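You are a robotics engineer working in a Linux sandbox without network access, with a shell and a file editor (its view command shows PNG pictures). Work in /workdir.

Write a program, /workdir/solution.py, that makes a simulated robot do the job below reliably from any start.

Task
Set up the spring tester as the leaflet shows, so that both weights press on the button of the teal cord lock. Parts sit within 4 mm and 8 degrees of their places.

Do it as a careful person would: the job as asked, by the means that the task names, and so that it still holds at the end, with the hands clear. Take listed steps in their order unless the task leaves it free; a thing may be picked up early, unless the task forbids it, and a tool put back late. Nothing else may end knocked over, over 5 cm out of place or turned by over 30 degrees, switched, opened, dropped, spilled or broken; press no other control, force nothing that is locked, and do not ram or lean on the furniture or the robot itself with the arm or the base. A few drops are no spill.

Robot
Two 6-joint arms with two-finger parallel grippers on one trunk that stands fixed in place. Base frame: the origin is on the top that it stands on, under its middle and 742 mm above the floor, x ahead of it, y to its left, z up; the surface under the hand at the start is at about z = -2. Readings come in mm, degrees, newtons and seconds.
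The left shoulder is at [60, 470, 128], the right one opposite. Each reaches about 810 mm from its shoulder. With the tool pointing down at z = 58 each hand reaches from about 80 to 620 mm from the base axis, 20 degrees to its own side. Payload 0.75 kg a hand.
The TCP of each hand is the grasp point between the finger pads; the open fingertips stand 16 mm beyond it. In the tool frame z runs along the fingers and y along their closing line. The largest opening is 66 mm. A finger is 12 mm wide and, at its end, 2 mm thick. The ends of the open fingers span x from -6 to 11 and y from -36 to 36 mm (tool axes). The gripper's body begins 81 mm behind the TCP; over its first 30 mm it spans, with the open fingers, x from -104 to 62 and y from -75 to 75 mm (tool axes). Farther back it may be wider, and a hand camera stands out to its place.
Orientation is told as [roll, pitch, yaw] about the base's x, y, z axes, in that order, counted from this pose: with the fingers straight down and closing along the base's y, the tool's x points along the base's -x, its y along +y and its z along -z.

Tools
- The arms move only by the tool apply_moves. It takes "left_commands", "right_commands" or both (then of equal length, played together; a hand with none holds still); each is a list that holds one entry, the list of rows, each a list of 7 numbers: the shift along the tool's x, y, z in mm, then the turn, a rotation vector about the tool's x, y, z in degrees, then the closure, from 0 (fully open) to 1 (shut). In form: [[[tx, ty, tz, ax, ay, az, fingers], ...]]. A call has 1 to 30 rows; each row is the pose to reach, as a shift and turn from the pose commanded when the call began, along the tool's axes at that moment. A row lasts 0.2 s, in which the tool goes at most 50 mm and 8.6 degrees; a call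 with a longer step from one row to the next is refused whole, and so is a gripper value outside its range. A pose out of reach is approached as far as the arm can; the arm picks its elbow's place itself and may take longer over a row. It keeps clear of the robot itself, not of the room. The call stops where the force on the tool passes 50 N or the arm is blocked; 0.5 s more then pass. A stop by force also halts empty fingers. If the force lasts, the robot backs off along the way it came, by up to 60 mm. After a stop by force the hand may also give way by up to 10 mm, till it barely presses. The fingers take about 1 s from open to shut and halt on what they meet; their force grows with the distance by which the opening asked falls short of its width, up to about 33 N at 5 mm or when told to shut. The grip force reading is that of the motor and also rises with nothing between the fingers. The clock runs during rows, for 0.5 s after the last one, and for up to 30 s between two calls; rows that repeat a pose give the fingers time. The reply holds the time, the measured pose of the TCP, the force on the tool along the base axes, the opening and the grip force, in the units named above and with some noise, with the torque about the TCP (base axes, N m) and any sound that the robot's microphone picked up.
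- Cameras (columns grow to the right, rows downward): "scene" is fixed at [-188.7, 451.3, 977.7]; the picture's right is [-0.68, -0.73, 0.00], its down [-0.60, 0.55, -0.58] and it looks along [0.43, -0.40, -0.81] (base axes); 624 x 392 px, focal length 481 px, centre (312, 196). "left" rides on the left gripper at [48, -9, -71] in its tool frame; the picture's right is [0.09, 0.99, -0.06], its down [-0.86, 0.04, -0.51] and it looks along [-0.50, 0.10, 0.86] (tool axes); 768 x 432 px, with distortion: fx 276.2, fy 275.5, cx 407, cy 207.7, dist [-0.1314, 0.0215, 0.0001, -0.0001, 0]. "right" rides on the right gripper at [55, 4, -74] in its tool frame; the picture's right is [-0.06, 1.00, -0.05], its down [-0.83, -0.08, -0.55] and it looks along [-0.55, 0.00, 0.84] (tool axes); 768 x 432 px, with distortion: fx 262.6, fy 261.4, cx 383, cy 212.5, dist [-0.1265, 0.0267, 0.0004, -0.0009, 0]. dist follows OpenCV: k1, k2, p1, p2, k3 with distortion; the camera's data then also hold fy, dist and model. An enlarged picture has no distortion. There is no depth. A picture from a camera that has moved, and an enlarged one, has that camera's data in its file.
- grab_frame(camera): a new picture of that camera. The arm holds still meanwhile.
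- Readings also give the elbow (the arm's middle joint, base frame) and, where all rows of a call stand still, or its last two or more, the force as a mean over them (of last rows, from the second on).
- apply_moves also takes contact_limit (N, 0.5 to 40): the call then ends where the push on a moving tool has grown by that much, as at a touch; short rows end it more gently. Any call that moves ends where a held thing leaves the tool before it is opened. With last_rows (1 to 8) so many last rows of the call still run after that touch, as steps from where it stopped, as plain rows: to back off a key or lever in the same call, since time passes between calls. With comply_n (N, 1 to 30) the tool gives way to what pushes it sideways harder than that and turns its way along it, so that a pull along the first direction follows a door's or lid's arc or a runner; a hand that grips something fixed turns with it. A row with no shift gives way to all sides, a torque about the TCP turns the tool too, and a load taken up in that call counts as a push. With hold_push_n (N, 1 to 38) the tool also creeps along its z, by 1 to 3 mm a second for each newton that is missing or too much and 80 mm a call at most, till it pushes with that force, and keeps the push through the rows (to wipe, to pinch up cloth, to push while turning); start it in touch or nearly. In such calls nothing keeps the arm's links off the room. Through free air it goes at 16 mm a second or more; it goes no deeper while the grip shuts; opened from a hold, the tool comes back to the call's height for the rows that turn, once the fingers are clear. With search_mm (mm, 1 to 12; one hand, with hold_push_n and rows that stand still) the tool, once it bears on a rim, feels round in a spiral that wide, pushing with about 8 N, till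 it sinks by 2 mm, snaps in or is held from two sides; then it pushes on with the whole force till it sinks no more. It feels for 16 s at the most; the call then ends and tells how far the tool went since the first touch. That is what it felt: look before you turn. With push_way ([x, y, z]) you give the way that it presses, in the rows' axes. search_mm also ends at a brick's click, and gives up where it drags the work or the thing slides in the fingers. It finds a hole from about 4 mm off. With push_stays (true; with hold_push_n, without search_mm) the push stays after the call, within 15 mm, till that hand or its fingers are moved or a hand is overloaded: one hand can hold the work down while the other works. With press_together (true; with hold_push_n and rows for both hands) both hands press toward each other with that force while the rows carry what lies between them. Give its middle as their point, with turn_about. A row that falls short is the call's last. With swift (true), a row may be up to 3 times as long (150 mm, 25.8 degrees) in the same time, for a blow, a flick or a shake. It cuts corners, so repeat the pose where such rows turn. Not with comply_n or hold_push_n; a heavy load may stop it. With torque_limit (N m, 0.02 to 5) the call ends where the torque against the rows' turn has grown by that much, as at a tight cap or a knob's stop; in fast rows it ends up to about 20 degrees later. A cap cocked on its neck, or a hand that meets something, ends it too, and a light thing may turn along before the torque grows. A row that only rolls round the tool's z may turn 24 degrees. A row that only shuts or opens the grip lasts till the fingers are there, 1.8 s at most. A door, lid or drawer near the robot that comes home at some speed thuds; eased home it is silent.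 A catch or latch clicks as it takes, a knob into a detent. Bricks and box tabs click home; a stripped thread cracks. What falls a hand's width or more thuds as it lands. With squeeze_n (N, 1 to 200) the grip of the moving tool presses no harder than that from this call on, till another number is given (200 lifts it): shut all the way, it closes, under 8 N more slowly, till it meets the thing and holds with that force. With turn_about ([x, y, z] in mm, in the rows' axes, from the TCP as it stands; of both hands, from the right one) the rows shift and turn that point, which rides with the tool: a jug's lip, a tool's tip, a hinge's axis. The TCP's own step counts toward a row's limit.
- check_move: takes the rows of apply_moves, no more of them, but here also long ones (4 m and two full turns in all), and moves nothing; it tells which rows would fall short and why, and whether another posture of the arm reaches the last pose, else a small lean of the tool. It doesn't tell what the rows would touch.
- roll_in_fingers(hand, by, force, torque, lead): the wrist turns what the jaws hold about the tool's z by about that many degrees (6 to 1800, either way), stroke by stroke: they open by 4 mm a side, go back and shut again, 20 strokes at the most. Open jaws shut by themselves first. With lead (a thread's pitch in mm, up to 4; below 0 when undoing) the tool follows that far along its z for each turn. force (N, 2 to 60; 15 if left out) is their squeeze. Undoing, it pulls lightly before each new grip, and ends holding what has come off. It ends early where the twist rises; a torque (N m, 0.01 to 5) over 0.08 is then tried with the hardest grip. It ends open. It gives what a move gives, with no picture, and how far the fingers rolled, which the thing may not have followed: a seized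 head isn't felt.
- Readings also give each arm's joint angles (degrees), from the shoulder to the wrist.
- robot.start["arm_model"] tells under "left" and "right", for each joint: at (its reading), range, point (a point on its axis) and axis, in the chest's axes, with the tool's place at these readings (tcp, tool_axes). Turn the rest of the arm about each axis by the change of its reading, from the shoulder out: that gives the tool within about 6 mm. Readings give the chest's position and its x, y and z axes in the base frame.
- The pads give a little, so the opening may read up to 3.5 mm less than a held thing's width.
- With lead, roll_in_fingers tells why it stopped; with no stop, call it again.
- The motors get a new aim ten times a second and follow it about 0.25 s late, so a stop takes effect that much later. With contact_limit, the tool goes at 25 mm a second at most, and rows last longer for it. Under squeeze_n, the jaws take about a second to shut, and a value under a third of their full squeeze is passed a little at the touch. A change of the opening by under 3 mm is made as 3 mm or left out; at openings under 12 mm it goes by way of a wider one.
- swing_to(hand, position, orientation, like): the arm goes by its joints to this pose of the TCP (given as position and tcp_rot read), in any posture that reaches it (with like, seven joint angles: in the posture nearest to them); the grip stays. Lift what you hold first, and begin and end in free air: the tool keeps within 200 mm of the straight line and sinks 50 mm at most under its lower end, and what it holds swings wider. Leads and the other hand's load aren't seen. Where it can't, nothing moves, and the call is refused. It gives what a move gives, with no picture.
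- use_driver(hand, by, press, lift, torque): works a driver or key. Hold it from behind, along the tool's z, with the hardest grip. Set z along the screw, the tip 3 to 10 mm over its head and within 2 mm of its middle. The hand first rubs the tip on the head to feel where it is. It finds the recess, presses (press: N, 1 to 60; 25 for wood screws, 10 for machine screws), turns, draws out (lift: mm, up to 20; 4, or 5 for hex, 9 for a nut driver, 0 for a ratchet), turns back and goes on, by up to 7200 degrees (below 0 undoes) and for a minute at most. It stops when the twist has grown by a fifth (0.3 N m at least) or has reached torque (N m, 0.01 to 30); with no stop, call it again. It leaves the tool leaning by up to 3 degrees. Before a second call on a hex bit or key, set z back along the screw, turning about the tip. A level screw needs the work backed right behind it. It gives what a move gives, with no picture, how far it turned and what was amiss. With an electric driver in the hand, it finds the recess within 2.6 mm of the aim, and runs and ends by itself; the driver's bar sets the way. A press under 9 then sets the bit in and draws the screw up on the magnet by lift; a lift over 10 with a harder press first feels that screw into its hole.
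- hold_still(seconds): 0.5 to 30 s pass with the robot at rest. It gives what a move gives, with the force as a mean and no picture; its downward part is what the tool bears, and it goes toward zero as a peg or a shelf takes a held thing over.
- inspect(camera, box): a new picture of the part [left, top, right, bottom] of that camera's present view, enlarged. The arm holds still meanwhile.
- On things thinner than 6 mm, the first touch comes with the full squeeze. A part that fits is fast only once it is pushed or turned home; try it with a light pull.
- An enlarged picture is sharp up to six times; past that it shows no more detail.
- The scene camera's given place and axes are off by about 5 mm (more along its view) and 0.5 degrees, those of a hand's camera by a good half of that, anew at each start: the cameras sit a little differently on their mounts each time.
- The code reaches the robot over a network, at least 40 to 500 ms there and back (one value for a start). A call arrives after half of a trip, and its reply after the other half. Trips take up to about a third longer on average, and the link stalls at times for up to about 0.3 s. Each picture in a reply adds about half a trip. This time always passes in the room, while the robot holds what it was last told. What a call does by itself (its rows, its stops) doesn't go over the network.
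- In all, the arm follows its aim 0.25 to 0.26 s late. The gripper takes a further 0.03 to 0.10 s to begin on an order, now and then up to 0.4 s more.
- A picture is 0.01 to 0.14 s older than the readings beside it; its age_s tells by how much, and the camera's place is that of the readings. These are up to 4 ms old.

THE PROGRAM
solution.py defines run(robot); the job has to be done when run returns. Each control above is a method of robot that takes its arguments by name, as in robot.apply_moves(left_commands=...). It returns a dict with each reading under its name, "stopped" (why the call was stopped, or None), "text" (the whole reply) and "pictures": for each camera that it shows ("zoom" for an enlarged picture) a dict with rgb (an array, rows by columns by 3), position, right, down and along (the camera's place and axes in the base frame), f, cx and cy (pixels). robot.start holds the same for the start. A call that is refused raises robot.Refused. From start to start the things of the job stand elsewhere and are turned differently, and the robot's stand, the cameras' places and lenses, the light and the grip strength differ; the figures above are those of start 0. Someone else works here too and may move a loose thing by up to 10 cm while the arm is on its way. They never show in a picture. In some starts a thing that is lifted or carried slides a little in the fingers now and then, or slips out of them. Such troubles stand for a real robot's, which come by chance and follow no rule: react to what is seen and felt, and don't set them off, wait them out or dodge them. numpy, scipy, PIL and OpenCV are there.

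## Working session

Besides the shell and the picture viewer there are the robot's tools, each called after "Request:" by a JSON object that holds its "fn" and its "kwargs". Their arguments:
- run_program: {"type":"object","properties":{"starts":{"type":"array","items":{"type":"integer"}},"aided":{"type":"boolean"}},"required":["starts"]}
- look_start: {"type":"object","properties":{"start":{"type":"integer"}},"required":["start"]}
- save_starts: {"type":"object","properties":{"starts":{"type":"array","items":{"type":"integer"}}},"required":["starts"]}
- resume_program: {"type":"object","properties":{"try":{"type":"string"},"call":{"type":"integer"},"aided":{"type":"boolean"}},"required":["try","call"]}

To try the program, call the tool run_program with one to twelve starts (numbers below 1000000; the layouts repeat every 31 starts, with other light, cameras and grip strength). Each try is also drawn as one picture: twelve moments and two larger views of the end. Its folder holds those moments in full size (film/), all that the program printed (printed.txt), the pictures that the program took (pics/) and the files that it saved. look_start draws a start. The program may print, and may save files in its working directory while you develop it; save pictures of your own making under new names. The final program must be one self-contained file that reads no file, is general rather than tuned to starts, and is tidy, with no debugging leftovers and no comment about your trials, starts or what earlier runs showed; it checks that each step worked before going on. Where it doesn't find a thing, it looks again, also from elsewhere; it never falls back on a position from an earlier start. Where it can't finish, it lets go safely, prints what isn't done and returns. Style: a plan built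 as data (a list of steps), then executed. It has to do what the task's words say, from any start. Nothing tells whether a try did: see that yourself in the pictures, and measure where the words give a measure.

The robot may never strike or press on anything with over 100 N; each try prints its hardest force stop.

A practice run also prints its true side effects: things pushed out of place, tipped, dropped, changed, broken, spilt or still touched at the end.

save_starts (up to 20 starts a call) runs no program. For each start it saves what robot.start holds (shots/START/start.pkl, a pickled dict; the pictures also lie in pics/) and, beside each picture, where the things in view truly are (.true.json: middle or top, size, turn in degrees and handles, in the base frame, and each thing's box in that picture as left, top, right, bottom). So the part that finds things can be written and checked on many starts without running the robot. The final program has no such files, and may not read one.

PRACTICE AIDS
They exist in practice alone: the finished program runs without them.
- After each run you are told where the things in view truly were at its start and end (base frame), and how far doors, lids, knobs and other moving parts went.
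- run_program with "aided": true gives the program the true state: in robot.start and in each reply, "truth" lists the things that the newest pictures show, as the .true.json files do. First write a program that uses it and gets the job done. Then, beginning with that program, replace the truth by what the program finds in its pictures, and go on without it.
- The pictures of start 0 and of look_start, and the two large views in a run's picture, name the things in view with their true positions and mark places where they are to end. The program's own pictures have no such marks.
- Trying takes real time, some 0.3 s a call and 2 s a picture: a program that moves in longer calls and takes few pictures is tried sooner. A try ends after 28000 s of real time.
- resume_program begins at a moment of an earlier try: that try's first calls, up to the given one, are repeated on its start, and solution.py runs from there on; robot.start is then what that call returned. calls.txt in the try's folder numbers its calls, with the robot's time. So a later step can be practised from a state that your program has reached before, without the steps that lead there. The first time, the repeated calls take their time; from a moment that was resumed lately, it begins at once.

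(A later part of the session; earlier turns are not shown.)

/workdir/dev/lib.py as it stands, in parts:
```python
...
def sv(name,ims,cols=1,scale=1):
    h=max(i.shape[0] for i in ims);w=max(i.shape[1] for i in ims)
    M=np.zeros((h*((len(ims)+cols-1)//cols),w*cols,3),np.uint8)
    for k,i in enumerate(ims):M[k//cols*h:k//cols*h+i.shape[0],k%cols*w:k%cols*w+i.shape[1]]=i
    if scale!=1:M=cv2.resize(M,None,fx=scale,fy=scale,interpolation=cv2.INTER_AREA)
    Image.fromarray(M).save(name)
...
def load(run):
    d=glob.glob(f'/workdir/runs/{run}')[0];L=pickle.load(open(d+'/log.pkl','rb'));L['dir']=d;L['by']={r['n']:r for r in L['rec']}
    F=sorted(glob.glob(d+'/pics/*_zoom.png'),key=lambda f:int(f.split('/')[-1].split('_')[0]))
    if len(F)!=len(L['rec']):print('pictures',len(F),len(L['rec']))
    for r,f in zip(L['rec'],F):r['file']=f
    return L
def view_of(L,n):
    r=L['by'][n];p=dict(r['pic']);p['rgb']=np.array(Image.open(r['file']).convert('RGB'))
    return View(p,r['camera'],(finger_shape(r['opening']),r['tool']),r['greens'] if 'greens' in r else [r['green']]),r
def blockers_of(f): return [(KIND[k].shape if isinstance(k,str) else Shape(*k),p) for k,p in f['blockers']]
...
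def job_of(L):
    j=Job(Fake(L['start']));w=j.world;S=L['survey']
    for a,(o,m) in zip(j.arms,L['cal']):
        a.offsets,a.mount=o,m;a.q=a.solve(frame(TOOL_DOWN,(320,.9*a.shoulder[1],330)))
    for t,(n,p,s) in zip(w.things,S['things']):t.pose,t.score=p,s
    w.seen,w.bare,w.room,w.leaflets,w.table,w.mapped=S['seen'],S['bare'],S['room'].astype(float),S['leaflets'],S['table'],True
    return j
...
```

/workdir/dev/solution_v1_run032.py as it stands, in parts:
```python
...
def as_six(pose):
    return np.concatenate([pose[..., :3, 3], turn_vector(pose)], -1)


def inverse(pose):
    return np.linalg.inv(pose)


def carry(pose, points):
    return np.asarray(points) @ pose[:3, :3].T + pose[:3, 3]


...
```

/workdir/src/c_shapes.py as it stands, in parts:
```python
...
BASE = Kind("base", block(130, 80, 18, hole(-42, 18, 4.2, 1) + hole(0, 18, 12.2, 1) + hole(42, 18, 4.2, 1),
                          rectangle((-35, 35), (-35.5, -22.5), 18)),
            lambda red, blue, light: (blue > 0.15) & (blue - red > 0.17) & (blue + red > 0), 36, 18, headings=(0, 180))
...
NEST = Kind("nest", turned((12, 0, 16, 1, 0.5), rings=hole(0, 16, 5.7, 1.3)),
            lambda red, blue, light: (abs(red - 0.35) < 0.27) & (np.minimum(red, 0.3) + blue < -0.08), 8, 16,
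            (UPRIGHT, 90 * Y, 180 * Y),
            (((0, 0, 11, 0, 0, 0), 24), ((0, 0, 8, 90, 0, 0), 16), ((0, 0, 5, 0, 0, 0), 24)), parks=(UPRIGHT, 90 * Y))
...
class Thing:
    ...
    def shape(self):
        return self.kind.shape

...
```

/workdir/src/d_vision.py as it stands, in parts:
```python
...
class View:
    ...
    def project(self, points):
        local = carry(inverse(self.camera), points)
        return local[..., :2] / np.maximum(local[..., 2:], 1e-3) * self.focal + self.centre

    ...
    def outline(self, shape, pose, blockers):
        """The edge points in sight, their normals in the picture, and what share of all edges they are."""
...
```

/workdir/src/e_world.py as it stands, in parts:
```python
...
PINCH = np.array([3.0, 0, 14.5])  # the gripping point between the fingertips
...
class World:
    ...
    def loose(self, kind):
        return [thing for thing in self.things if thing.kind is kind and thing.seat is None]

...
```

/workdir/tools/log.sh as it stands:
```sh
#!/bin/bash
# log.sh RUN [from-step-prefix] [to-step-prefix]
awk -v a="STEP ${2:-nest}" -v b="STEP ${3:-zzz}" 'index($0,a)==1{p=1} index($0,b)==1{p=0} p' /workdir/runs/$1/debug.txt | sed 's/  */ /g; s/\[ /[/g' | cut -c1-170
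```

```bash
cd /workdir; tools/log.sh 047_start2029 raise "nest" | grep -v "^ go" | head -90; tools/log.sh 047_start2029 nest | head -50
```

```text
STEP raise both hands call 0 t 0.0 cpu 0
 sync 1 left [0.5 0. -0. ] 0.8
 sync 3 right [0.1 0.1 -0. ] 2.9
STEP measure the arms against the base call 4 t 5.3 cpu 0
 examine 11 base 0.71 at [145.2 206.3 -8.5] z[-0. 0.01 1. ] err [3.2 -5.7 -7.5]
 examine 12 base 0.38 at [481. -23.7 -3.9] z[-0.07 -0.07 1. ] err [339. -235.7 -2.9]
 examine 17 base 0.74 at [145. 207.3 -6.4] z[-0. 0.01 1. ] err [3. -4.7 -5.4]
 examine 22 base 0.76 at [142.9 212.8 -0.8] z[-0.01 -0. 1. ] err [0.9 0.8 0.2]
 examine 26 base 0.75 at [144.5 211.3 -2.8] z[-0. -0. 1.] err [2.5 -0.7 -1.8]
 examine 30 base 0.75 at [143. 212.1 -3.8] z[0. 0. 1.] err [1. 0.1 -2.8]
 examine 34 base 0.77 at [142. 212.5 -4.9] z[0. -0. 1.] err [0. 0.5 -3.9]
 examine 38 base 0.77 at [142.3 212.2 -4.3] z[0. 0. 1.] err [0.3 0.2 -3.3]
 examine 44 base 0.83 at [142.9 211.8 -4. ] z[0. -0. 1.] err [0.9 -0.2 -3. ]
 examine 50 base 0.82 at [142.6 212.3 -4.3] z[-0.01 -0.01 1. ] err [0.6 0.3 -3.3]
 examine 56 base 0.75 at [155.7 204.1 1.4] z[-0.05 0.01 1. ] err [13.7 -7.9 2.4]
 examine 61 base 0.84 at [139.6 208.3 -4.1] z[0.01 -0.01 1. ] err [-2.4 -3.7 -3.1]
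 examine 65 base 0.8 at [144.9 212.2 -2.6] z[0.02 -0.01 1. ] err [2.9 0.2 -1.6]
 examine 70 base 0.88 at [142.4 210.3 -2.1] z[0.01 0.01 1. ] err [0.4 -1.7 -1.1]
 examine 75 base 0.88 at [142.9 210. -1.7] z[0. -0. 1.] err [0.9 -2. -0.7]
 examine 80 base 0.77 at [143. 210. -2.8] z[-0. -0.01 1. ] err [1. -2. -1.8]
 examine 84 base 0.84 at [142.6 209.9 -2.2] z[0.01 -0. 1. ] err [0.6 -2.1 -1.2]
 examine 88 base 0.89 at [142.3 209.8 -1.9] z[0.01 -0. 1. ] err [0.3 -2.2 -0.9]
 CAL left [1.47 -0.04 0.21 -2.93 0.29 0.85] [-1.65 0.85 1.14 -0.15 0.1 0.12]
 CAL right [-0. -0.11 0.42 0.38 -0.49 0.18] [1.12 1.86 -2.91 -0.14 0.09 0.04]
 CAL base [142.52 209.74 -11.62 0. 0. 163.7 ]
STEP find the parts call 88 t 179.5 cpu 27
 examine 93 bridge 0.29 at [475.2 -4.2 -4.1] z[-0. 0.01 1. ] err [252.2 113.8 -1.1]
 examine 94 bridge 0.69 at [223.6 -120.6 -3.8] z[0.01 0.01 1. ] err [0.6 -2.6 -0.8]
 examine 95 bridge 0.68 at [223.6 -120.6 -3.8] z[0.01 0.01 1. ] err [0.6 -2.6 -0.8]
 examine 96 bridge 0.28 at [474.6 -4.5 -3.4] z[0. 0.01 1. ] err [251.6 113.5 -0.4]
 examine 97 weight 0.43 at [583. -95.3 11.9] z[0.68 -0.05 0.73] err [302. -99.3 12.9]
 examine 98 weight 0.18 at [470.7 -2.8 0.3] z[0.09 -0.69 0.72] err [189.7 -6.8 1.3]
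 examine 99 weight 0.8 at [281.2 4. -5.9] z[0. 0.03 1. ] err [0.2 -0. -4.9]
 examine 100 weight 0.05 at [602.3 -521. 16.7] z[-0.37 -0.92 0.08] err [321.3 -525. 17.7]
 examine 101 push rod 0.13 at [619.3 -149.9 34. ] z[-0. 0.01 1. ] err [338.3 -280.9 -2. ]
 examine 102 push rod 0.12 at [383.1 -293.8 10.4] z[-0.96 -0.28 0.03] err [102.1 -424.8 -25.6]
 examine 103 push rod 0.21 at [421.2 -78.3 22.4] z[0.88 -0.07 0.48] err [140.2 -209.3 -13.6]
 examine 104 push rod 0.11 at [438.4 52.8 34.2] z[-0.02 0. 1. ] err [157.4 -78.2 -1.8]
 examine 105 nest 0.75 at [56.8 270.3 -4.3] z[-0. 0.01 1. ] err [-1.2 -2.7 -2.3]
 examine 106 post 0.21 at [134. 225. 21.1] z[0.7 -0.62 0.37] err [-154. -187. -10.9]
 examine 107 post 0.04 at [305.2 -585.2 14.7] z[0.07 0.03 1. ] err [-31.8 -993.2 -17.3]
 examine 108 post 0.11 at [158.6 213.4 29. ] z[-0.91 0.39 -0.12] err [-129.4 -198.6 -3. ]
 examine 109 post 0.21 at [432.6 -72. -3.5] z[-0.08 0.99 0.15] err [95.6 -480. -35.5]
 examine 110 cord lock 0.56 at [152.9 65.6 -8.3] z[0.98 -0.22 0.02] err [-1.1 -1.4 -3.3]
 examine 115 rack 0.71 at [318.5 356. -3.8] z[-0. -0.01 1. ] err [9.5 -12. -4.8]
 examine 116 weight 0.73 at [311. 257.3 -5.2] z[0.01 0.03 1. ] err [-1. -0.7 -4.2]
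 examine 117 weight 0.23 at [280.8 146.4 7.3] z[-0.31 0.95 0.08] err [-31.2 -111.6 8.3]
 examine 118 weight 0.14 at [412. -401.1 14.8] z[0.3 -0.95 -0.04] err [131. -405.1 15.8]
 examine 119 push rod 0.15 at [364.3 -296.6 10. ] z[0.93 0.07 -0.36] err [83.3 -427.6 -26. ]
 examine 120 push rod 0.82 at [279.8 129.7 33.1] z[0. 0.01 1. ] err [-1.2 -1.3 -2.9]
 examine 121 push rod 0.1 at [581.4 -428. 9. ] z[-0.22 -0.97 0.05] err [300.4 -559. -27. ]
 examine 122 push rod 0.13 at [429.8 50.9 8.1] z[-0.17 0.89 0.41] err [148.8 -80.1 -27.9]
 examine 123 post 0.13 at [280.3 334.4 31.5] z[0.01 0. 1. ] err [-7.7 -77.6 -0.5]
 examine 124 post 0.23 at [131.2 234. 13.7] z[0.98 -0.2 -0.08] err [-156.8 -178. -18.3]
 examine 125 post 0.09 at [166.6 215.5 23.6] z[-0.88 0.21 0.42] err [-121.4 -196.5 -8.4]
 examine 126 post 0.17 at [284.9 211.4 -9. ] z[0.06 0.98 -0.16] err [-3.1 -200.6 -41. ]
 examine 127 post 0.22 at [603.7 -469.7 1.3] z[-0.59 -0.68 0.44] err [266.7 -877.7 -30.7]
 examine 133 post 0.07 at [136. 236.5 34.6] z[-0.02 -0.03 1. ] err [-152. -175.5 2.6]
 examine 134 post 0.06 at [178.9 224.4 33.6] z[-0.01 -0.03 1. ] err [-109.1 -187.6 1.6]
 examine 135 post 0.24 at [-25.7 368.5 -2.8] z[-1. 0.01 -0.01] err [-313.7 -43.5 -34.8]
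 examine 136 post 0.32 at [476.9 306.9 10.9] z[0.87 -0.07 0.48] err [139.9 -101.1 -21.1]
 examine 137 cord lock 0.5 at [159.9 62.4 -11.2] z[-0.98 0.22 -0. ] err [5.9 -4.6 -6.2]
 examine 141 post 0.14 at [-25.4 -746.7 -8.3] z[1. -0.09 0.02] err [-313.4 -1158.7 -40.3]
 examine 142 post 0.33 at [234.1 -361.3 -5.1] z[-0.3 0.96 -0.02] err [-53.9 -773.3 -37.1]
 examine 143 post 0.24 at [435. -302.5 18.9] z[-0. 0.06 1. ] err [98. -710.5 -13.1]
 examine 144 post 0.45 at [141.6 -284.4 24.2] z[0.04 0.08 1. ] err [-146.4 -696.4 -7.8]
 examine 148 post 0.17 at [644.5 -229.2 -5.1] z[-0.15 -0.99 0.02] err [307.5 -637.2 -37.1]
 examine 149 post 0.14 at [595.4 -547.5 -0.1] z[0.18 0.98 -0.07] err [258.4 -955.5 -32.1]
 examine 150 post 0.22 at [430.9 -75.9 0.2] z[-0.02 -0.99 -0.16] err [93.9 -483.9 -31.8]
 examine 151 post 0.12 at [466.8 308.7 -4.1] z[0.11 0.99 -0. ] err [129.8 -99.3 -36.1]
 examine 155 post 0.44 at [136.6 -279.7 17.7] z[-0.01 0.04 1. ] err [-151.4 -691.7 -14.3]
 examine 156 post 0.11 at [434.1 180.3 -6.6] z[0.01 1. 0.03] err [97.1 -227.7 -38.6]
 examine 157 post 0.17 at [664.7 -129. 1.2] z[0.95 0.27 0.18] err [327.7 -537. -30.8]
 examine 161 post 0.05 at [569.3 -447.1 8.8] z[-0.82 0.4 0.42] err [232.3 -855.1 -23.2]
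 examine 162 post 0.03 at [369.8 -306.3 17.8] z[0. 0. 1.] err [32.8 -714.3 -14.2]
 examine 163 post 0.2 at [599.8 -455.3 0.9] z[0.82 0.25 0.51] err [262.8 -863.3 -31.1]
 examine 164 post 0.14 at [438.8 -350.7 -1.9] z[1. 0. 0.02] err [101.8 -758.7 -33.9]
 examine 165 cord lock 0.69 at [149.8 67.1 -9.7] z[0.98 -0.22 0. ] err [-4.2 0.1 -4.7]
 examine 170 post 0.08 at [281.2 339.2 26.1] z[0.02 -0.01 1. ] err [-6.8 -72.8 -5.9]
 examine 171 post 0.3 at [287.6 406.2 20.8] z[0. -0.01 1. ] err [-0.4 -5.8 -11.2]
 examine 172 post 0.08 at [362.2 326.7 28.1] z[0.01 -0.01 1. ] err [25.2 -81.3 -3.9]
 examine 173 post 0.16 at [359.1 372.1 24.6] z[0.03 -0.01 1. ] err [22.1 -35.9 -7.4]
 examine 174 post 0.22 at [334.3 474.6 5.6] z[-0.15 -0.89 0.43] err [-2.7 66.6 -26.4]
 examine 175 post 0.03 at [611. -464.8 18.2] z[0. 0. 1.] err [274. -872.8 -13.8]
 examine 176 post 0.12 at [437.1 -76.1 3.3] z[-0.02 0.91 0.41] err [100.1 -484.1 -28.7]
 examine 177 post 0.16 at [517.9 378.8 -2.9] z[0.67 0.74 0.05] err [180.9 -29.2 -34.9]
 examine 181 post 0.25 at [152.2 223.4 36. ] z[0.76 -0.47 0.45] err [-135.8 -188.6 4. ]
 examine 182 post 0.22 at [140.7 227.4 34.9] z[-0.88 0.01 0.47] err [-147.3 -184.6 2.9]
 examine 187 post 0.09 at [279.9 151.6 1.2] z[-0.94 0.11 0.32] err [-8.1 -260.4 -30.8]
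 examine 188 post 0.22 at [458.8 124.8 13.3] z[-0.04 0.03 1. ] err [121.8 -283.2 -18.7]
STEP nest into the base's pocket call 269 t 542.6 cpu 247
 plan nest left 1.7 lean -7.0 [-92. -85. 132. 2. 49. -4.] None 0.5 s
 go 271 right [320. -423. 330.] [10. -94. 75. -0. 109. 10.] off [-0.2 0.6 0.4]
 go 273 left [57. 266. 40.] [-92. -90. 130. 2. 56. -4.] off [-0.5 -1.1 0.2]
 sight 275 nest True 0.74 [0.7 0.17 1.21 0.11 0.2 -0.03] at [57.5 270.5 -3.1] z[0. 0. 1.] err [-0.5 -2.5 -1.1]
 sight 276 base True 0.45 [-0.76 -6.03 -4.3 0.64 -0.44 0.11] at [144. 201.7 -9.6] z[-0.01 -0.01 1. ] err [2. -10.3 -8.6]
 plan nest left 1.3 lean -7.0 [-91. -85. 132. 2. 50. -4.] None 0.5 s
 settle 1 [0.04 0.2 0.63] [-0.16 0.03 0. ]
 line 278 [0.28 -0.74 0.5 ] [1.3, -1.6, -0.4]
 settle 1 [0.11 -0.43 0.49] [-0.27 -0.03 0.18]
 grip 284 4 0.71 [0.14 0.43 0.16 0.01 0.13 0.01] 22.8 at [57.9 271. 23.5] z[0. -0. 1.] err [-1.1 -2. -1.5]
 go 285 left [145. 196. 40.] [-75. -75. 113. 4. 59. 1.] off [-0.7 -1.2 0.3]
 sight 287 base False 0.24 [0.51 4.51 -3.03 0.51 -0.23 -0.27] at [144. 206.9 -8.7] z[-0.01 -0.02 1. ] err [2. -5.1 -7.7]
 SEEK base
 go 288 left [109. -159. 211.] [-86. -38. 26. 0. 72. 5.] off [0.1 -0.8 -0.3]
 go 291 left [109. -159. 211.] [-86. -38. 26. 0. 73. 5.] off [-0.8 0.5 -2.2]
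 go 294 left [109. -159. 211.] [-86. -38. 26. 0. 73. 5.] off [-0.9 -0.5 0.3]
 go 297 left [109. -159. 211.] [-86. -38. 26. 0. 72. 4.] off [-0.1 -0.8 -0. ]
 go 300 left [109. -159. 211.] [-86. -39. 26. 0. 72. 4.] off [-0.2 0.1 -3.4]
 sync 305 left [0.11 -0.4 -0.7 ] 0.7999999999999545
 go 305 left [109. -159. 211.] [-86. -39. 26. 0. 72. 4.] off [-0.4 0.1 5.2]
 go 308 left [109. -159. 211.] [-86. -39. 26. 0. 72. 5.] off [-0.7 -0.5 1.8]
 go 311 left [109. -159. 211.] [-86. -39. 27. 0. 72. 5.] off [-0.4 1.7 -3.2]
 go 314 left [109. -159. 211.] [-86. -39. 26. 0. 72. 5.] off [-0.9 1. -0.5]
 go 317 left [109. -159. 211.] [-86. -39. 26. 0. 72. 4.] off [-0.7 0.1 1.1]
 go 320 left [109. -159. 211.] [-86. -39. 26. 0. 73. 5.] off [-0.3 1. 0.1]
 go 323 left [109. -159. 211.] [-86. -39. 25. 0. 73. 5.] off [-0.4 1.1 2.2]
 go 327 left [109. -159. 211.] [-86. -39. 26. 0. 73. 5.] off [-0.2 0.5 -0.5]
 go 330 left [109. -159. 211.] [-86. -39. 26. -0. 72. 5.] off [-1.2 -0.1 -3. ]
 go 333 left [109. -159. 211.] [-86. -39. 25. -0. 72. 5.] off [-1.5 -0.7 3.3]
 go 336 left [109. -159. 211.] [-86. -39. 27. 0. 72. 5.] off [0.2 0.8 -3.1]
 go 340 left [109. -159. 211.] [-86. -39. 26. 0. 72. 4.] off [0.4 -0.2 0.8]
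 go 343 left [109. -159. 211.] [-86. -39. 26. 0. 73. 4.] off [0.3 -0.2 2.2]
 go 346 left [109. -159. 211.] [-86. -39. 26. 0. 72. 4.] off [0.5 0.1 -0.2]
 go 349 left [109. -159. 211.] [-86. -38. 26. 0. 72. 5.] off [0.7 -0.7 -0.1]
 go 352 left [109. -159. 211.] [-86. -39. 26. 0. 72. 5.] off [0.9 -0.4 1.9]
 go 355 left [109. -159. 211.] [-86. -39. 26. 0. 72. 5.] off [-0.1 0.3 0.6]
 go 358 left [109. -159. 211.] [-86. -39. 26. 0. 72. 5.] off [0.3 -0.3 1.6]
 go 362 left [109. -159. 211.] [-86. -38. 25. 0. 72. 5.] off [0.8 -0.9 0.3]
 TROUBLE 364 the base is nowhere to be seen
 go 366 left [145. 196. 40.] [-75. -75. 113. 4. 59. 1.] off [1.1 -0.1 0.8]
 sight 368 base False 0.28 [1.39 3.72 -3.29 0.52 -0.9 0.4 ] at [144.8 206.2 -9. ] z[-0.02 -0.02 1. ] err [2.8 -5.8 -8. ]
 SEEK base
 go 369 left [109. -159. 211.] [-86. -39. 27. -0. 72. 5.] off [-0.4 0.9 0.9]
 go 372 left [109. -159. 211.] [-86. -39. 26. 0. 73. 4.] off [-0.6 0.6 3.4]
 sync 376 left [0.03 -0.6 0.3 ] 0.7999999999999545
 go 376 left [109. -159. 211.] [-86. -38. 26. 0. 72. 4.] off [0.3 -0.8 -4.8]
 go 379 left [109. -159. 211.] [-86. -39. 26. 0. 72. 5.] off [-0.4 -0.4 -1.2]
 go 383 left [109. -159. 211.] [-86. -39. 26. 1. 72. 4.] off [1.2 -0.2 -2.3]
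 go 386 left [109. -159. 211.] [-86. -39. 26. 0. 72. 5.] off [-0.1 -0.8 -0.1]
```

```bash
cd /workdir; tools/log.sh 047_start2029 "find" "nest" | awk '$1!="examine" || $0 ~ / 0\.[4-9][0-9]* at/' | cut -c1-140; tools/log.sh 047_start2029 nest | grep -v "109. -159" | sed -n 15,140p | cut -c1-150
```

```text
STEP find the parts call 88 t 179.5 cpu 27
 go 89 left [320. 423. 330.] [-12. -94. 75. 3. 108. -11.] off [0.7 -0.2 0.5]
 go 90 right [255. -144. 273.] [57. -68. 56. 4. 111. 28.] off [-1.4 -0.8 0.3]
 examine 94 bridge 0.69 at [223.6 -120.6 -3.8] z[0.01 0.01 1. ] err [0.6 -2.6 -0.8]
 examine 95 bridge 0.68 at [223.6 -120.6 -3.8] z[0.01 0.01 1. ] err [0.6 -2.6 -0.8]
 examine 97 weight 0.43 at [583. -95.3 11.9] z[0.68 -0.05 0.73] err [302. -99.3 12.9]
 examine 99 weight 0.8 at [281.2 4. -5.9] z[0. 0.03 1. ] err [0.2 -0. -4.9]
 examine 105 nest 0.75 at [56.8 270.3 -4.3] z[-0. 0.01 1. ] err [-1.2 -2.7 -2.3]
 examine 110 cord lock 0.56 at [152.9 65.6 -8.3] z[0.98 -0.22 0.02] err [-1.1 -1.4 -3.3]
 go 111 right [320. -93. 258.] [57. -64. 54. -5. 91. 27.] off [1. 0.7 -0.4]
 examine 115 rack 0.71 at [318.5 356. -3.8] z[-0. -0.01 1. ] err [9.5 -12. -4.8]
 examine 116 weight 0.73 at [311. 257.3 -5.2] z[0.01 0.03 1. ] err [-1. -0.7 -4.2]
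 examine 120 push rod 0.82 at [279.8 129.7 33.1] z[0. 0.01 1. ] err [-1.2 -1.3 -2.9]
 go 129 right [253. 46. 253.] [65. -58. 50. 12. 71. 154.] off [0.3 -1.8 -0.6]
 examine 137 cord lock 0.5 at [159.9 62.4 -11.2] z[-0.98 0.22 -0. ] err [5.9 -4.6 -6.2]
 go 138 right [249. -357. 273.] [26. -110. 99. 5. 92. 146.] off [-0.2 -0.3 0.3]
 examine 144 post 0.45 at [141.6 -284.4 24.2] z[0.04 0.08 1. ] err [-146.4 -696.4 -7.8]
 go 145 right [384. -147. 258.] [48. -63. 52. -8. 94. 47.] off [0.7 0.3 0.1]
 go 152 right [180. -244. 273.] [58. -92. 85. 5. 106. 29.] off [0.3 0.5 0.8]
 examine 155 post 0.44 at [136.6 -279.7 17.7] z[-0.01 0.04 1. ] err [-151.4 -691.7 -14.3]
 go 158 right [352. -227. 258.] [38. -81. 76. 3. 86. -22.] off [-0. -0.7 -0.5]
 examine 165 cord lock 0.69 at [149.8 67.1 -9.7] z[0.98 -0.22 0. ] err [-4.2 0.1 -4.7]
 go 167 right [387. -4. 253.] [60. -53. 42. -15. 75. -149.] off [-0.8 -0.2 -0.5]
 go 178 right [126. 59. 253.] [88. -62. 57. -15. 69. -150.] off [-0.6 -1.6 -0.3]
 go 184 right [322. -343. 273.] [31. -88. 81. -9. 102. -60.] off [0.9 -0.2 0.5]
 go 189 right [320. -423. 330.] [10. -93. 74. -0. 109. 10.] off [0.6 0.7 0.2]
 go 190 left [316. 247. 263.] [-46. -78. 71. 10. 103. -135.] off [0.6 0.3 -0.5]
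 go 202 left [334. 353. 281.] [-31. -87. 78. 12. 103. 62.] off [-0.7 0.1 -0.1]
 go 213 left [281. 444. 263.] [-1. -108. 100. -6. 93. 59.] off [0.1 -0.3 0.6]
 go 224 left [206. 444. 263.] [1. -122. 108. -6. 99. 59.] off [-0.5 0.8 0.3]
 examine 232 post 0.48 at [137.2 246.9 9.7] z[-0.96 0.26 -0.03] err [-150.8 -165.1 -22.3]
 go 235 left [409. 348. 281.] [-26. -77. 67. 13. 99. 96.] off [-0.3 -1.2 -0.3]
 go 245 left [434. 261. 265.] [-44. -63. 55. 33. 102. 82.] off [-0.5 -0.3 -0.6]
 go 252 left [320. 423. 330.] [-12. -94. 75. 3. 109. -11.] off [-0.3 0.3 -0.2]
 go 253 right [127. -27. 258.] [83. -67. 58. -4. 90. 23.] off [0.1 -0.2 -1.1]
 examine 257 post 0.64 at [287.1 409.8 29.4] z[-0. 0. 1.] err [-0.9 -2.2 -2.6]
 go 264 right [191. 1. 253.] [63. -54. 45. 30. 97. 97.] off [-0. -0.8 -0.2]
 go 267 right [399. -357. 273.] [14. -83. 76. 7. 90. 135.] off [1.5 -0.2 0. ]
 LEAFLETS [array([444., 114., -12., 0., 0., -4.]), array([285., -555., -12., 0., 0., 16.])]
 sync 305 left [0.11 -0.4 -0.7 ] 0.7999999999999545
 TROUBLE 364 the base is nowhere to be seen
 go 366 left [145. 196. 40.] [-75. -75. 113. 4. 59. 1.] off [1.1 -0.1 0.8]
 sight 368 base False 0.28 [1.39 3.72 -3.29 0.52 -0.9 0.4 ] at [144.8 206.2 -9. ] z[-0.02 -0.02 1. ] err [2.8 -5.8 -8. ]
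 SEEK base
 sync 376 left [0.03 -0.6 0.3 ] 0.7999999999999545
 TROUBLE 444 the base is nowhere to be seen
 go 446 left [145. 196. 40.] [-75. -75. 113. 4. 59. 1.] off [0.1 -0.1 0.6]
 sight 448 base False 0.31 [-3.95 5.73 -2.9 0.2 0.81 -0.4 ] at [139.6 208.2 -8.6] z[0.01 -0.01 1. ] err [-2.4 -3.8 -7.6]
 SEEK base
 go 449 left [203. -89. 211.] [-69. -46. 39. -21. 78. 52.] off [1.7 1.3 -0.4]
 go 452 left [203. -89. 211.] [-69. -46. 39. -21. 78. 52.] off [0.8 0.7 0.3]
 go 455 left [203. -89. 211.] [-69. -46. 39. -21. 78. 52.] off [0.5 0.4 0.9]
 go 458 left [203. -89. 211.] [-69. -46. 38. -21. 78. 52.] off [0. -0.4 1. ]
 go 461 left [203. -89. 211.] [-69. -46. 39. -21. 78. 52.] off [0.6 -0.2 0.4]
 go 464 left [203. -89. 211.] [-69. -46. 40. -21. 78. 52.] off [-0. 0.4 -0.3]
 go 467 left [203. -89. 211.] [-69. -46. 39. -21. 78. 52.] off [-0.5 1.3 -0. ]
 go 470 left [203. -89. 211.] [-69. -46. 39. -21. 78. 52.] off [0.4 -0.2 0.1]
 go 473 left [203. -89. 211.] [-69. -46. 39. -21. 78. 52.] off [0.4 -0.2 0.1]
 go 476 left [203. -89. 211.] [-69. -46. 39. -21. 78. 52.] off [0.4 -0.2 0.1]
 go 479 left [203. -89. 211.] [-69. -46. 39. -21. 78. 52.] off [0.4 -0.2 0.1]
 go 482 left [203. -89. 211.] [-69. -46. 39. -21. 78. 52.] off [0.4 -0.2 0.1]
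 go 485 left [203. -89. 211.] [-69. -46. 39. -21. 78. 52.] off [0.4 -0.2 0.1]
 go 488 left [203. -89. 211.] [-69. -46. 39. -21. 78. 52.] off [-0.1 0.2 0.1]
 go 491 left [203. -89. 211.] [-69. -46. 39. -21. 78. 52.] off [0.3 -0.3 -1.3]
 go 494 left [203. -89. 211.] [-69. -46. 39. -21. 78. 52.] off [0.3 -0.2 1.4]
 go 497 left [203. -89. 211.] [-69. -46. 39. -21. 78. 53.] off [-0.1 1. -4.1]
 go 500 left [203. -89. 211.] [-69. -46. 39. -21. 78. 52.] off [0.3 -0.1 -0.9]
 go 503 left [203. -89. 211.] [-69. -46. 39. -21. 78. 52.] off [0.1 0.2 0.2]
 go 506 left [203. -89. 211.] [-69. -46. 39. -21. 78. 52.] off [0.1 0.2 0. ]
 go 509 left [203. -89. 211.] [-69. -46. 39. -21. 78. 52.] off [0.1 0.2 0. ]
 go 512 left [203. -89. 211.] [-69. -46. 39. -21. 78. 52.] off [0.1 0.2 0. ]
 go 515 left [203. -89. 211.] [-69. -46. 39. -21. 78. 52.] off [0.1 0.2 0. ]
 go 518 left [203. -89. 211.] [-69. -46. 39. -21. 78. 52.] off [0.1 0.2 0. ]
 TROUBLE 520 the base is nowhere to be seen
 go 522 left [168. 144. 44.] [-74. -67. 101. 5. 62. 15.] off [0.7 -1.2 -0.4]
 grip 524 4 0.72 [0.08 0.02 -0.01 -0.06 -0.03 -0.01] 22.8 at [168.7 148.8 26. ] z[-0. 0. 1.] err [0.7 -1.2 -2. ]
 line 525 [-0.45 -1.22 0.61] [0.0, -3.0, -1.6]
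 line 526 [-0.63 -0.92 0.73] [0.0, 1.0, -3.0]
 line 527 [-0.3 -1. 1.43] [0.0, 2.2, -1.3]
 line 528 [-0.74 -0.7 0.76] [-1.3, 3.7, -1.4]
 line 529 [-0.52 -0.87 0.37] [-1.1, 1.5, -1.7]
 line 530 [-0.27 -0.81 0.54] [1.4, -1.6, -1.2]
 line 531 [-0.14 -1.31 2.95] [-0.4, 5.0, 2.9]
 line 532 [0.13 -2.38 4.54] [-1.0, 1.5, 7.2]
 plan nest left 0.2 lean 8.0 [-73. -72. 115. 2. 38. 4.] None 0.8 s
 go 535 left [168. 147. 40.] [-73. -75. 113. 2. 44. 4.] off [-0.4 -0.8 -0.6]
 sight 537 nest True 0.68 [-0.07 -0.34 0.68 0.2 0.15 -0.02] at [168.1 147.1 -4. ] z[0. 0.01 1. ] err [1.1 -1.9 -2. ]
 plan nest left 0.1 lean 8.0 [-73. -72. 115. 2. 38. 4.] None 0.7 s
 settle 0 [-0.37 -0.45 -1.22] [-0.07 0.01 0.05]
 line 538 [0.41 -4.45 3.88] [0.7, -1.7, 2.0]
 settle 6 [-0. -4.22 3.53] [-0.9 -0.06 -0.39]
 grip 549 4 0.72 [-0.07 0.05 0.03 0.16 -0.52 -0.02] 22.4 at [166.9 151.3 19.2] z[0. -0. 1.] err [0.9 -1.7 -1.8]
 go 550 left [145. 198. 43.] [-74. -84. 124. 3. 44. 2.] off [1.3 2.9 -2.7]
 sight 552 base False 0.29 [1.71 1.91 -2.3 0.24 -0.77 0.64] at [145. 205.1 -8.2] z[-0.02 -0.02 1. ] err [3. -6.9 -7.2]
 SEEK base
 sync 554 left [-0.44 0.89 -0.2 ] 0.7999999999999545
 go 554 left [203. -89. 211.] [-69. -45. 39. -21. 79. 52.] off [1.6 2.9 -5.9]
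 go 557 left [203. -89. 211.] [-69. -46. 39. -21. 78. 52.] off [2.3 1.2 -2.8]
 go 560 left [203. -89. 211.] [-69. -46. 39. -21. 78. 52.] off [1.7 1.7 -3.1]
 go 563 left [203. -89. 211.] [-69. -46. 39. -21. 78. 52.] off [1.4 1.4 -1.9]
 go 566 left [203. -89. 211.] [-69. -46. 39. -21. 79. 52.] off [0.1 1. -0.6]
 go 569 left [203. -89. 211.] [-69. -46. 39. -21. 78. 52.] off [0.3 1.1 -4. ]
 go 572 left [203. -89. 211.] [-69. -46. 39. -21. 78. 52.] off [0.5 1.4 -2.4]
 go 575 left [203. -89. 211.] [-69. -46. 38. -21. 78. 52.] off [1.1 0.4 0.5]
 go 578 left [203. -89. 211.] [-69. -46. 39. -21. 78. 52.] off [0.6 0.3 -1.5]
 go 582 left [203. -89. 211.] [-69. -46. 39. -21. 78. 52.] off [0.3 -0.4 0.6]
 go 585 left [203. -89. 211.] [-69. -46. 39. -21. 78. 52.] off [0.2 -0.1 0.6]
 go 588 left [203. -89. 211.] [-69. -46. 39. -21. 78. 52.] off [0.2 0. -1.2]
 go 591 left [203. -89. 211.] [-69. -46. 39. -21. 78. 52.] off [1.2 0.2 -2.7]
 go 594 left [203. -89. 211.] [-69. -46. 39. -21. 78. 52.] off [0. 0.8 -1.7]
 go 597 left [203. -89. 211.] [-69. -46. 39. -21. 78. 52.] off [0.6 1.1 -1.3]
 go 600 left [203. -89. 211.] [-69. -46. 39. -21. 78. 52.] off [0.2 0.4 0.5]
 go 603 left [203. -89. 211.] [-69. -46. 39. -21. 78. 52.] off [0. 1. -1.1]
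 go 606 left [203. -89. 211.] [-69. -46. 39. -21. 78. 52.] off [0.7 0.1 -0.6]
 go 609 left [203. -89. 211.] [-69. -46. 39. -21. 78. 52.] off [0.9 0.1 0.5]
 go 612 left [203. -89. 211.] [-69. -46. 39. -21. 78. 52.] off [0.7 0.9 -1.9]
 go 615 left [203. -89. 211.] [-69. -46. 39. -21. 78. 53.] off [1.3 -0.8 0.7]
 go 619 left [203. -89. 211.] [-69. -46. 39. -21. 78. 52.] off [0.6 0.4 -0.7]
 go 622 left [203. -89. 211.] [-69. -46. 38. -21. 78. 52.] off [1. -0.1 1.1]
 go 625 left [203. -89. 211.] [-69. -46. 39. -21. 78. 52.] off [-0.3 0.4 -0.3]
 TROUBLE 627 the base is nowhere to be seen
 go 629 left [143. 198. 43.] [-72. -83. 123. -3. 45. 38.] off [-0.1 -1.6 -0.9]
 sight 631 base False 0.27 [-0.36 3.44 -0.47 0.45 0.02 2.63] at [143.7 206.6 -6.3] z[-0.01 -0.02 1. ] err [1.7 -5.4 -5.3]
 SEEK base
 go 632 left [109. -59. 211.] [-85. -64. 68. -1. 57. 7.] off [0.2 0.8 -1.3]
 go 635 left [109. -59. 211.] [-85. -64. 68. -1. 56. 7.] off [-0.5 -0.8 0. ]
 go 638 left [109. -59. 211.] [-85. -64. 68. -1. 57. 7.] off [1.3 1.1 -0.8]
 go 641 left [109. -59. 211.] [-85. -64. 68. -1. 56. 7.] off [0.7 -0.1 -0.2]
 go 644 left [109. -59. 211.] [-85. -64. 68. -1. 56. 7.] off [0.6 0.4 -0.5]
 go 647 left [109. -59. 211.] [-85. -64. 68. -1. 56. 7.] off [0.4 -0.6 0.1]
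 go 650 left [109. -59. 211.] [-85. -64. 68. -1. 56. 7.] off [0.4 -0.3 -0.1]
 go 653 left [109. -59. 211.] [-85. -64. 68. -1. 56. 7.] off [-0.1 0. -0.4]
 go 656 left [109. -59. 211.] [-85. -64. 68. -1. 56. 7.] off [0.9 0.5 -0.7]
 go 659 left [109. -59. 211.] [-85. -64. 68. -1. 56. 7.] off [0.2 0.1 -0.2]
 go 662 left [109. -59. 211.] [-85. -64. 68. -1. 56. 7.] off [0.2 0.1 -0.2]
 go 665 left [109. -59. 211.] [-85. -64. 68. -1. 56. 7.] off [0.2 0.1 -0.2]
 go 668 left [109. -59. 211.] [-85. -64. 68. -1. 56. 7.] off [0.2 0.1 -0.2]
 go 671 left [109. -59. 211.] [-85. -64. 68. -1. 56. 7.] off [0.2 0.1 -0.2]
 go 674 left [109. -59. 211.] [-85. -64. 68. -1. 56. 7.] off [0.2 0.1 -0.2]
 go 677 left [109. -59. 211.] [-85. -64. 68. -1. 56. 7.] off [0.2 0.1 -0.2]
 go 680 left [109. -59. 211.] [-85. -64. 68. -1. 56. 7.] off [0.2 0.1 -0.2]
 go 683 left [109. -59. 211.] [-85. -64. 68. -1. 56. 7.] off [0.2 0.6 -0.5]
 go 686 left [109. -59. 211.] [-85. -64. 68. -1. 56. 7.] off [-0. 0.3 -0.2]
 go 689 left [109. -59. 211.] [-85. -64. 68. -1. 56. 7.] off [0.8 -0.2 0.2]
 go 692 left [109. -59. 211.] [-85. -64. 68. -1. 56. 7.] off [0.6 0.1 -0. ]
 go 695 left [109. -59. 211.] [-85. -64. 68. -1. 56. 7.] off [0.6 0.1 -0. ]
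 go 698 left [109. -59. 211.] [-85. -64. 68. -1. 56. 7.] off [0.5 0.1 -0. ]
 go 701 left [109. -59. 211.] [-85. -64. 68. -1. 56. 7.] off [0.4 0.1 -0. ]
 TROUBLE 703 the base is nowhere to be seen
 go 705 left [145. 198. 43.] [-74. -84. 124. 3. 43. 2.] off [-0.5 -0.4 -0.6]
 sight 707 base True 0.34 [1.53 2.38 -2.35 0.36 -0.92 0.56] at [144.8 205.4 -8.2] z[-0.02 -0.02 1. ] err [2.8 -6.6 -7.2]
 grip 708 4 0.74 [0.01 0. 0.08 -0.01 0.28 0. ] 22.4 at [143.4 201.2 21.8] z[-0. -0.02 1. ] err [0.4 -1.8 -2.2]
 line 709 [1.13 0.08 -0.47] [0.6, -1.4, -0.9]
 line 710 [-0.37 -0.66 0.84] [0.2, 1.3, 0.3]
 sight 712 base False 0.3 [0.21 -0.67 -0.11 -0.04 0.01 0.31] at [144.9 204.9 -7.9] z[-0.02 -0.02 1. ] err [2.9 -7.1 -6.9]
 grip 713 4 0.75 [0.02 -0.02 -0.08 0.06 -0.02 -0.01] 22.4 at [143.9 204.3 14.6] z[-0.03 -0.01 1. ] err [-0.1 -1.7 -1.4]
 settle 8 [0.1 -1.44 0.93] [-0.16 -0.04 0.11]
 line 722 [-0.08 -1.77 3.22] [0.6, 1.8, 11.0]
 line 723 [0.17 -2.98 5.11] [-1.5, 3.2, 14.8]
 wiggle 724 [-0.12 -1.05 0.82] [-0.4, 0.7, 7.5]
 line 725 [-0.01 -1.58 3.03] [-1.6, 2.3, 11.6]
 line 726 [0.18 -3.38 4.91] [-1.9, 1.2, 15.0]
 wiggle 727 [-0.24 -0.48 0.64] [-0.9, 0.1, 8.6]
 line 728 [-0.35 -0.57 2.62] [-0.3, 1.7, 10.6]
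 line 729 [0.19 -1.75 4.65] [-2.5, 5.2, 19.9]
```

```bash
cd /workdir; cat src/a_geom.py | sed -n 1,40p; cat src/b_arm.py
```

```text
"""Sets up the spring tester: nest, cord lock, two posts, bridge, push rod and two weights.

The steps are listed in PLAN, at the end of this file. The arms' readings are first corrected against
the tester's base; parts are then found by fitting their edges to the hand cameras' pictures, and each
is measured on the table, in the fingers and in its seat.

Units are mm, degrees and newtons. A pose is a 4 x 4 matrix in the base frame.
"""
import itertools
from collections import defaultdict, namedtuple
from dataclasses import dataclass, replace
from functools import cached_property

import cv2
import numpy as np
from scipy.optimize import least_squares
from scipy.spatial import ConvexHull
from scipy.spatial.transform import Rotation

# ---------------------------------------------------------------- geometry

X, Y, Z = np.eye(3)
TOOL_DOWN = np.diag([-1.0, 1.0, -1.0])
norm = np.linalg.norm


class Trouble(Exception):
    """A step did not work out."""


def unit(v):
    return v / (norm(v, axis=-1, keepdims=True) + 1e-12)


def turn(vector):
    return cv2.Rodrigues(np.radians(np.asarray(vector, float)))[0]


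def turn_vector(matrix):
    return Rotation.from_matrix(matrix[..., :3, :3]).as_rotvec(degrees=True)
# ---------------------------------------------------------------- arms

WIDEST = 66.0
FLANGE = np.array([[0.0, 0, 1], [0, 1, 0], [-1, 0, 0]])
STIFFNESS = np.array([0.9, 2.4, 2.6, 1.5, 1.5, 0.25])  # N m per degree that a joint lags
SAG = 0.14  # degrees of lag per N m of the arm's own weight
FRICTION = np.array([0.25, 0.15, 0.15, 0.1, 0.13, 0.3])  # degrees of lag without load
LOAD_FRICTION = 0.07  # and per N m of load
LOWEST, HIGHEST = np.array([[-130, -125, 14, -150, 14, -168], [130, -11, 150, 150, 122, 168]])


class Arm:
    """One arm. `q` holds the motors' angles; `offsets` turns them into the links' true angles."""

    def __init__(self, robot, side):
        self.robot, self.side = robot, side
        model = robot.start["arm_model"][side]
        points = np.array(model["point"] + [model["tcp"]]) + robot.start["chest position"]
        self.shoulder = points[1]
        self.lengths = norm(np.diff(points[[1, 3, 5, 7]], axis=0), axis=1)
        self.home = frame(TOOL_DOWN, (320, 0.9 * self.shoulder[1], 330))
        self.offsets = np.zeros(6)
        self.factors = np.tile([0.0, 1.1, 1.0, 0.85], (6, 1))  # for each joint, of the terms of its lag
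        self.doubts = np.tile(np.diag([0.1, 0.3, 0.2, 0.3]) ** 2, (6, 1, 1))
        self.take(robot.start)
        self.lens = robot.start["pictures"][side]
        self.told_mount = inverse(self.chain(self.q)[0]) @ camera_pose(self.lens)
        self.mount = self.told_mount
        self.command = None
        self.resting = False
        self.closure = 0.0
        self.load = 0.0
        self.greens = []  # the table's colour in the pictures of this hand's camera

    def chain(self, q):
        """The tool's pose, and a point and the axis of each joint."""
        q = np.asarray(q, float)
        axes, place, points, directions = np.eye(3), self.shoulder + 0 * q[..., :3], [], []
        for joint, (axis, length) in enumerate(zip((2, 1, 1, 0, 1, 0), (0, *self.lengths[:2], 0, 0, self.lengths[2]))):
            axes = axes @ turns_about(axis, q[..., joint])
            points.append(place)
            directions.append(axes[..., axis])
            place = place + length * axes[..., 0]
        return frame(axes @ FLANGE, place), np.stack(points, -2), np.stack(directions, -2)

    def angles(self, pose):
        """Link angles for tool poses; the elbow's is 0 where a pose is out of reach."""
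        upper, fore, hand = self.lengths
        wrist = pose[..., :3, 3] - hand * pose[..., :3, 2] - self.shoulder
        waist = heading(wrist)
        bend = np.arccos(np.clip(((wrist ** 2).sum(-1) - upper ** 2 - fore ** 2) / (2 * upper * fore), -1, 1))
        lift = -np.degrees(np.arctan2(wrist[..., 2], norm(wrist[..., :2], axis=-1))
                           + np.arctan2(fore * np.sin(bend), upper + fore * np.cos(bend)))
        bend = np.degrees(bend)
        rest = np.swapaxes(turns_about(2, waist) @ turns_about(1, lift + bend), -1, -2) @ pose[..., :3, :3] @ FLANGE.T
        wrists = np.degrees([np.arctan2(rest[..., 1, 0], -rest[..., 2, 0]), np.arccos(np.clip(rest[..., 0, 0], -1, 1)),
                             np.arctan2(rest[..., 0, 1], rest[..., 0, 2])])
        return np.stack([waist, lift, bend, *wrists], -1)

    def tool(self, q=None):
        return self.chain((self.q if q is None else q) + self.offsets)[0]

    def solve(self, pose):
        return self.angles(pose) - self.offsets

    def travel(self, poses):
        """How far the joints, all together, have to turn to reach each pose."""
        return abs(self.solve(poses) - self.q).sum(-1)

    def body(self, q, hand):
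        """Centres and radii of balls that fill the arm, and of the `hand` balls that ride with the tool."""
        pose, points, axes = self.chain(q + self.offsets)
        upper, fore = points[:, 2:3] - self.shoulder, points[:, 3:4] - points[:, 2:3]
        spine = 0.96 * upper - 0.19 * np.cross(axes[:, 1:2], upper)  # the upper arm is cranked
        centres = [self.shoulder + spine * np.c_[[0.5, 0.75, 1]], points[:, 2:3] + fore * np.c_[np.linspace(0, 1, 6)],
                   hand[:, :3] @ np.swapaxes(pose[:, :3, :3], 1, 2) + pose[:, None, :3, 3]]
        return np.concatenate(centres, 1), np.concatenate([[30] * 3, [38] * 6, hand[:, 3]])

    def raised(self, q, height, inward=0.0):
        """A posture like q, with the tool at least that high and drawn toward the shoulder."""
        pose = self.tool(q)
        pose[2, 3] = max(pose[2, 3], height)
        wrist = pose[:3, 3] - self.lengths[2] * pose[:3, 2] - self.shoulder
        excess = norm(wrist[:2]) - np.sqrt(max(595 ** 2 - wrist[2] ** 2, 1))
        pose[:2, 3] -= unit(wrist[:2]) * max(inward, excess)
        return np.clip(self.solve(pose), LOWEST, HIGHEST)

    def window(self, points=None):
        """The box in the camera's picture that holds the points, or the whole picture."""
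        size = np.array(np.shape(self.lens["rgb"])[1::-1])
        if points is None:
            return [0, 0, *size.tolist()]
        local = carry(inverse(self.tool() @ self.mount), points)
        flat = np.clip(local[:, :2] / np.maximum(local[:, 2:], 1), -2, 2)
        square, (k1, k2) = (flat ** 2).sum(1, keepdims=True), self.lens.get("dist", (0, 0))[:2]
        bent = flat * (1 + k1 * square + k2 * square ** 2)
        pixels = np.clip(bent * self.lens["f"] + (self.lens["cx"], self.lens["cy"]), 0, size)
        extent = size * max(*np.ptp(pixels, axis=0) / size, 1 / 6)
        corner = np.clip((pixels.min(0) + pixels.max(0) - extent) / 2, 0, size - extent)
        return np.concatenate([corner, corner + extent]).astype(int).tolist()

    def torques(self, q, force, point=(0, 0, 0)):
        """Joint torques (N m) of a force on a point given in the tool's frame."""
        pose, points, axes = self.chain(q)
        lever = (pose @ np.append(point, 1))[..., None, :3] - points
        return (axes * np.cross(lever, force)).sum(-1) / 1000

    def own_weight(self, q):
        _, points, axes = self.chain(q)
        total = self.torques(q, -9.8 * Z, (-9, 0, -120))
        for joint, weight in ((1, 7.8), (2, 7.4)):
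            lever = points[..., joint:joint + 2, :].mean(-2, keepdims=True) - points
            total = total + (axes * np.cross(lever, -weight * Z)).sum(-1) / 1000 * (np.arange(6) <= joint)
        return total

    def take(self, reply):
        axes = Rotation.from_euler("xyz", reply[self.side + "_tcp_rot"], degrees=True).as_matrix() @ TOOL_DOWN
        self.q = self.angles(frame(axes, reply[self.side + "_position"]))
        self.opening, self.readings = reply[self.side + "_gripper_width"], reply[self.side + "_joint angles"]
        self.reply = reply

    def lags(self, q, ways):
        """The terms by which each joint trails its aim: a constant, friction, its own weight and the load."""
        weight, burden = self.own_weight(q), self.torques(q, -self.load * Z)
        rub = FRICTION + LOAD_FRICTION * abs(weight + burden)
        return np.stack([np.ones_like(rub), rub * ways, -SAG * weight, -burden / STIFFNESS], -1)

    def learn(self, target, ways):
        """Refines the lags' factors, with a Kalman filter, from where a move through free air has ended."""
        terms = self.lags(target, ways) * abs(ways)[:, None]
        self.doubts[:, 0, 0] += 0.025 ** 2
        spread = (self.doubts @ terms[..., None])[..., 0]
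        gain = spread / ((spread * terms).sum(1, keepdims=True) + 0.15 ** 2)
        self.factors += gain * np.clip(target - self.q, -0.3, 0.3)[:, None]
        self.doubts -= gain[..., None] * spread[:, None]

    def aims(self, path, ways=0.0, press=0.0):
        """Poses to command so that soft, rubbing joints come to `path`, going their `ways`."""
        push = np.reshape(press, (-1, 1)) * self.torques(path, -Z) / STIFFNESS
        return self.chain(path + (self.lags(path, ways) * self.factors).sum(-1) + push)[0]

    def synchronise(self):
        """Rows count from the commanded pose, so give the arm a known one where it stands."""
        aim = self.aims(self.q[None])[0]
        orientation = Rotation.from_matrix(aim[:3, :3] @ TOOL_DOWN).as_euler("xyz", degrees=True)
        try:
            self.take(self.robot.swing_to(hand=self.side, position=aim[:3, 3].tolist(),
                                          orientation=orientation.tolist(), like=self.readings))
            self.command = aim
        except self.robot.Refused:
            if self.command is None:
                self.command = self.chain(self.q)[0]

    def send(self, aims, closures=None):
        if self.command is None or norm((self.command - self.chain(self.q)[0])[:3, 3]) > 30:
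            self.synchronise()
        self.resting = False
        closures = np.full(len(aims), self.closure) if closures is None else closures
        for first in range(0, len(aims), 30):
            part = slice(first, first + 30)
            rows = np.column_stack([as_six(inverse(self.command) @ aims[part]), closures[part]])
            self.take(self.robot.apply_moves(**{self.side + "_commands": [rows.tolist()]}))
            self.command, self.closure = aims[part][-1], closures[part][-1]
            if self.reply["stopped"]:
                self.command = None
                raise Trouble(f"the {self.side} arm stopped: {self.reply['stopped']}")

    def come_to_rest(self):
        for _ in range(6):
            if not self.resting:
                before = self.tool()
                self.take(self.robot.hold_still(seconds=0.5))
                self.resting = norm((self.tool() - before)[:3, 3]) < 0.7

    def follow(self, path, press=0.0, free=False):
        """Runs through joint angles, a row for each, and then takes the strain off the joints."""
        steps = np.diff(np.vstack([self.q, path]), axis=0)
        moving = np.cumsum(abs(steps[::-1]), 0)[::-1] > 0.04
        ways = np.sign(steps) * (moving | (abs(steps).sum(0) > 0.3))
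        press = np.broadcast_to(press, len(path))
        self.send(self.aims(np.vstack([path, path[-1], path[-1]]), np.vstack([ways, ways[-1], 0 * ways[-1]]),
                            np.append(press, [press[-1], 0])))
        if free:
            self.learn(path[-1], ways[-1])

    def glide(self, way):
        """Runs along closely spaced postures, starting and ending gently."""
        poses = self.tool(way)
        steps = as_six(inverse(poses[:-1]) @ poses[1:])
        effort = np.cumsum([0, *np.max([norm(steps[:, :3], axis=1) / 24, norm(steps[:, 3:], axis=1) / 4.5,
                                        abs(np.diff(way, axis=0)).max(1) / 6], 0)])
        marks = effort[-1] * (1 - np.cos(np.linspace(0, np.pi, int(effort[-1]) + 3)[1:])) / 2
        self.follow(np.column_stack([np.interp(marks, effort, joint) for joint in way.T]), free=True)
        if norm((self.tool() - poses[-1])[:3, 3]) > 4.5:  # the robot may have changed the aim to keep clear of itself
            self.synchronise()

    def line(self, goal, step, free=False):
        start = self.tool()
        gap = as_six(inverse(start) @ goal)
        count = int(np.ceil(max(norm(gap[:3]) / step, norm(gap[3:]) / 5, 1)))
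        self.follow(self.solve(between(start, goal, count)), free=free)

    def settle(self, goal, within=0.6, points=((0, 0, 14),), tries=6):
        """Steps toward a pose until some points of the tool are that close, height counting less."""
        target = self.solve(goal)
        for _ in range(tries):
            if norm((carry(self.tool(), points) - carry(goal, points)) * (1, 1, 0.5), axis=1).max() < within:
                break
            self.follow(target[None], free=True)

    def bend_elbow(self):
        """A stretched elbow may fold the wrong way, but not while the wrist is at its stop."""
        if self.q[2] < 10:
            tipped = np.array([*self.q[:4], 126, self.q[5]])
            bent = tipped + (0, -18, 30, 0, 0, 0)
            self.follow(np.vstack([np.linspace(self.q, tipped, 8), np.linspace(tipped, bent, 12)]))

    def fingers(self, opening, rows=1):
        """Opens or shuts the fingers over so many rows and waits for them."""
        closures = np.linspace(1 - min(self.opening / WIDEST, 1), 1 - opening / WIDEST, rows + 1)[1:]
        closures = np.clip(np.append(closures, [closures[-1]] * 2), 0, 1)
        self.send(np.repeat(self.aims(self.q[None]), len(closures), 0), closures)


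def camera_pose(picture):
    axes = np.column_stack([picture["right"], picture["down"], picture["along"]])
    return frame(Rotation.from_matrix(axes).as_matrix(), picture["position"])
```

```bash
cd /workdir; cat > dev/t2029.py <<'E'
exec(open('/workdir/dev/lib.py').read())
L=load('047_start2029');j=job_of(L);w=j.world;w.workers=j.arms
r=L['by'][284];arm=j.arms[0];j.arm=arm;arm.q=r['q']
f=max(r['fits'],key=lambda f:f['support'])
j.held=w.loose(NEST)[0];j.grip=inverse(r['tool'])@f['pose'];j.width=24
tips=carry(inverse(arm.mount),carry(j.grip,j.held.shape.corners));print('tips',min(tips[:,1]/tips[:,2]),arm.lens['cy']/arm.lens['f'],as_six(arm.mount))
t=carry(inverse(arm.mount),[PINCH]);print(t[:,1]/t[:,2])
ims=[]
for n in (276,287,368):
    v,r=view_of(L,n);f=max(r['fits'],key=lambda f:f['score']);print(n,[round(f['score'],2) for f in r['fits']])
    im=v.image.astype('u1').copy()
    p,_,share=v.outline(BASE.shape,f['pose'],blockers_of(f));print(' share',share)
    for u in v.project(carry(f['pose'],p)):cv2.circle(im,tuple(np.round(u).astype(int).tolist()),1,(255,0,255),-1)
    ims.append(im)
v,r=view_of(L,290);ims.append(v.image.astype('u1'))
sv('v/a.png',ims,2,.75)
E
python3 dev/t2029.py
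```

```text
tips -0.37858516152440913 0.49068901303538176 [ 42.72  -8.79 -69.06 -30.32 -27.59  82.35]
[-0.21]
276 [np.float64(0.41), np.float64(0.4), np.float64(0.45)]
 share 0.16926503340757237
287 [np.float64(0.23), np.float64(0.24), np.float64(0.17)]
 share 0.40575916230366493
368 [np.float64(0.17), np.float64(0.28), np.float64(0.14)]
 share 0.4083769633507853
```

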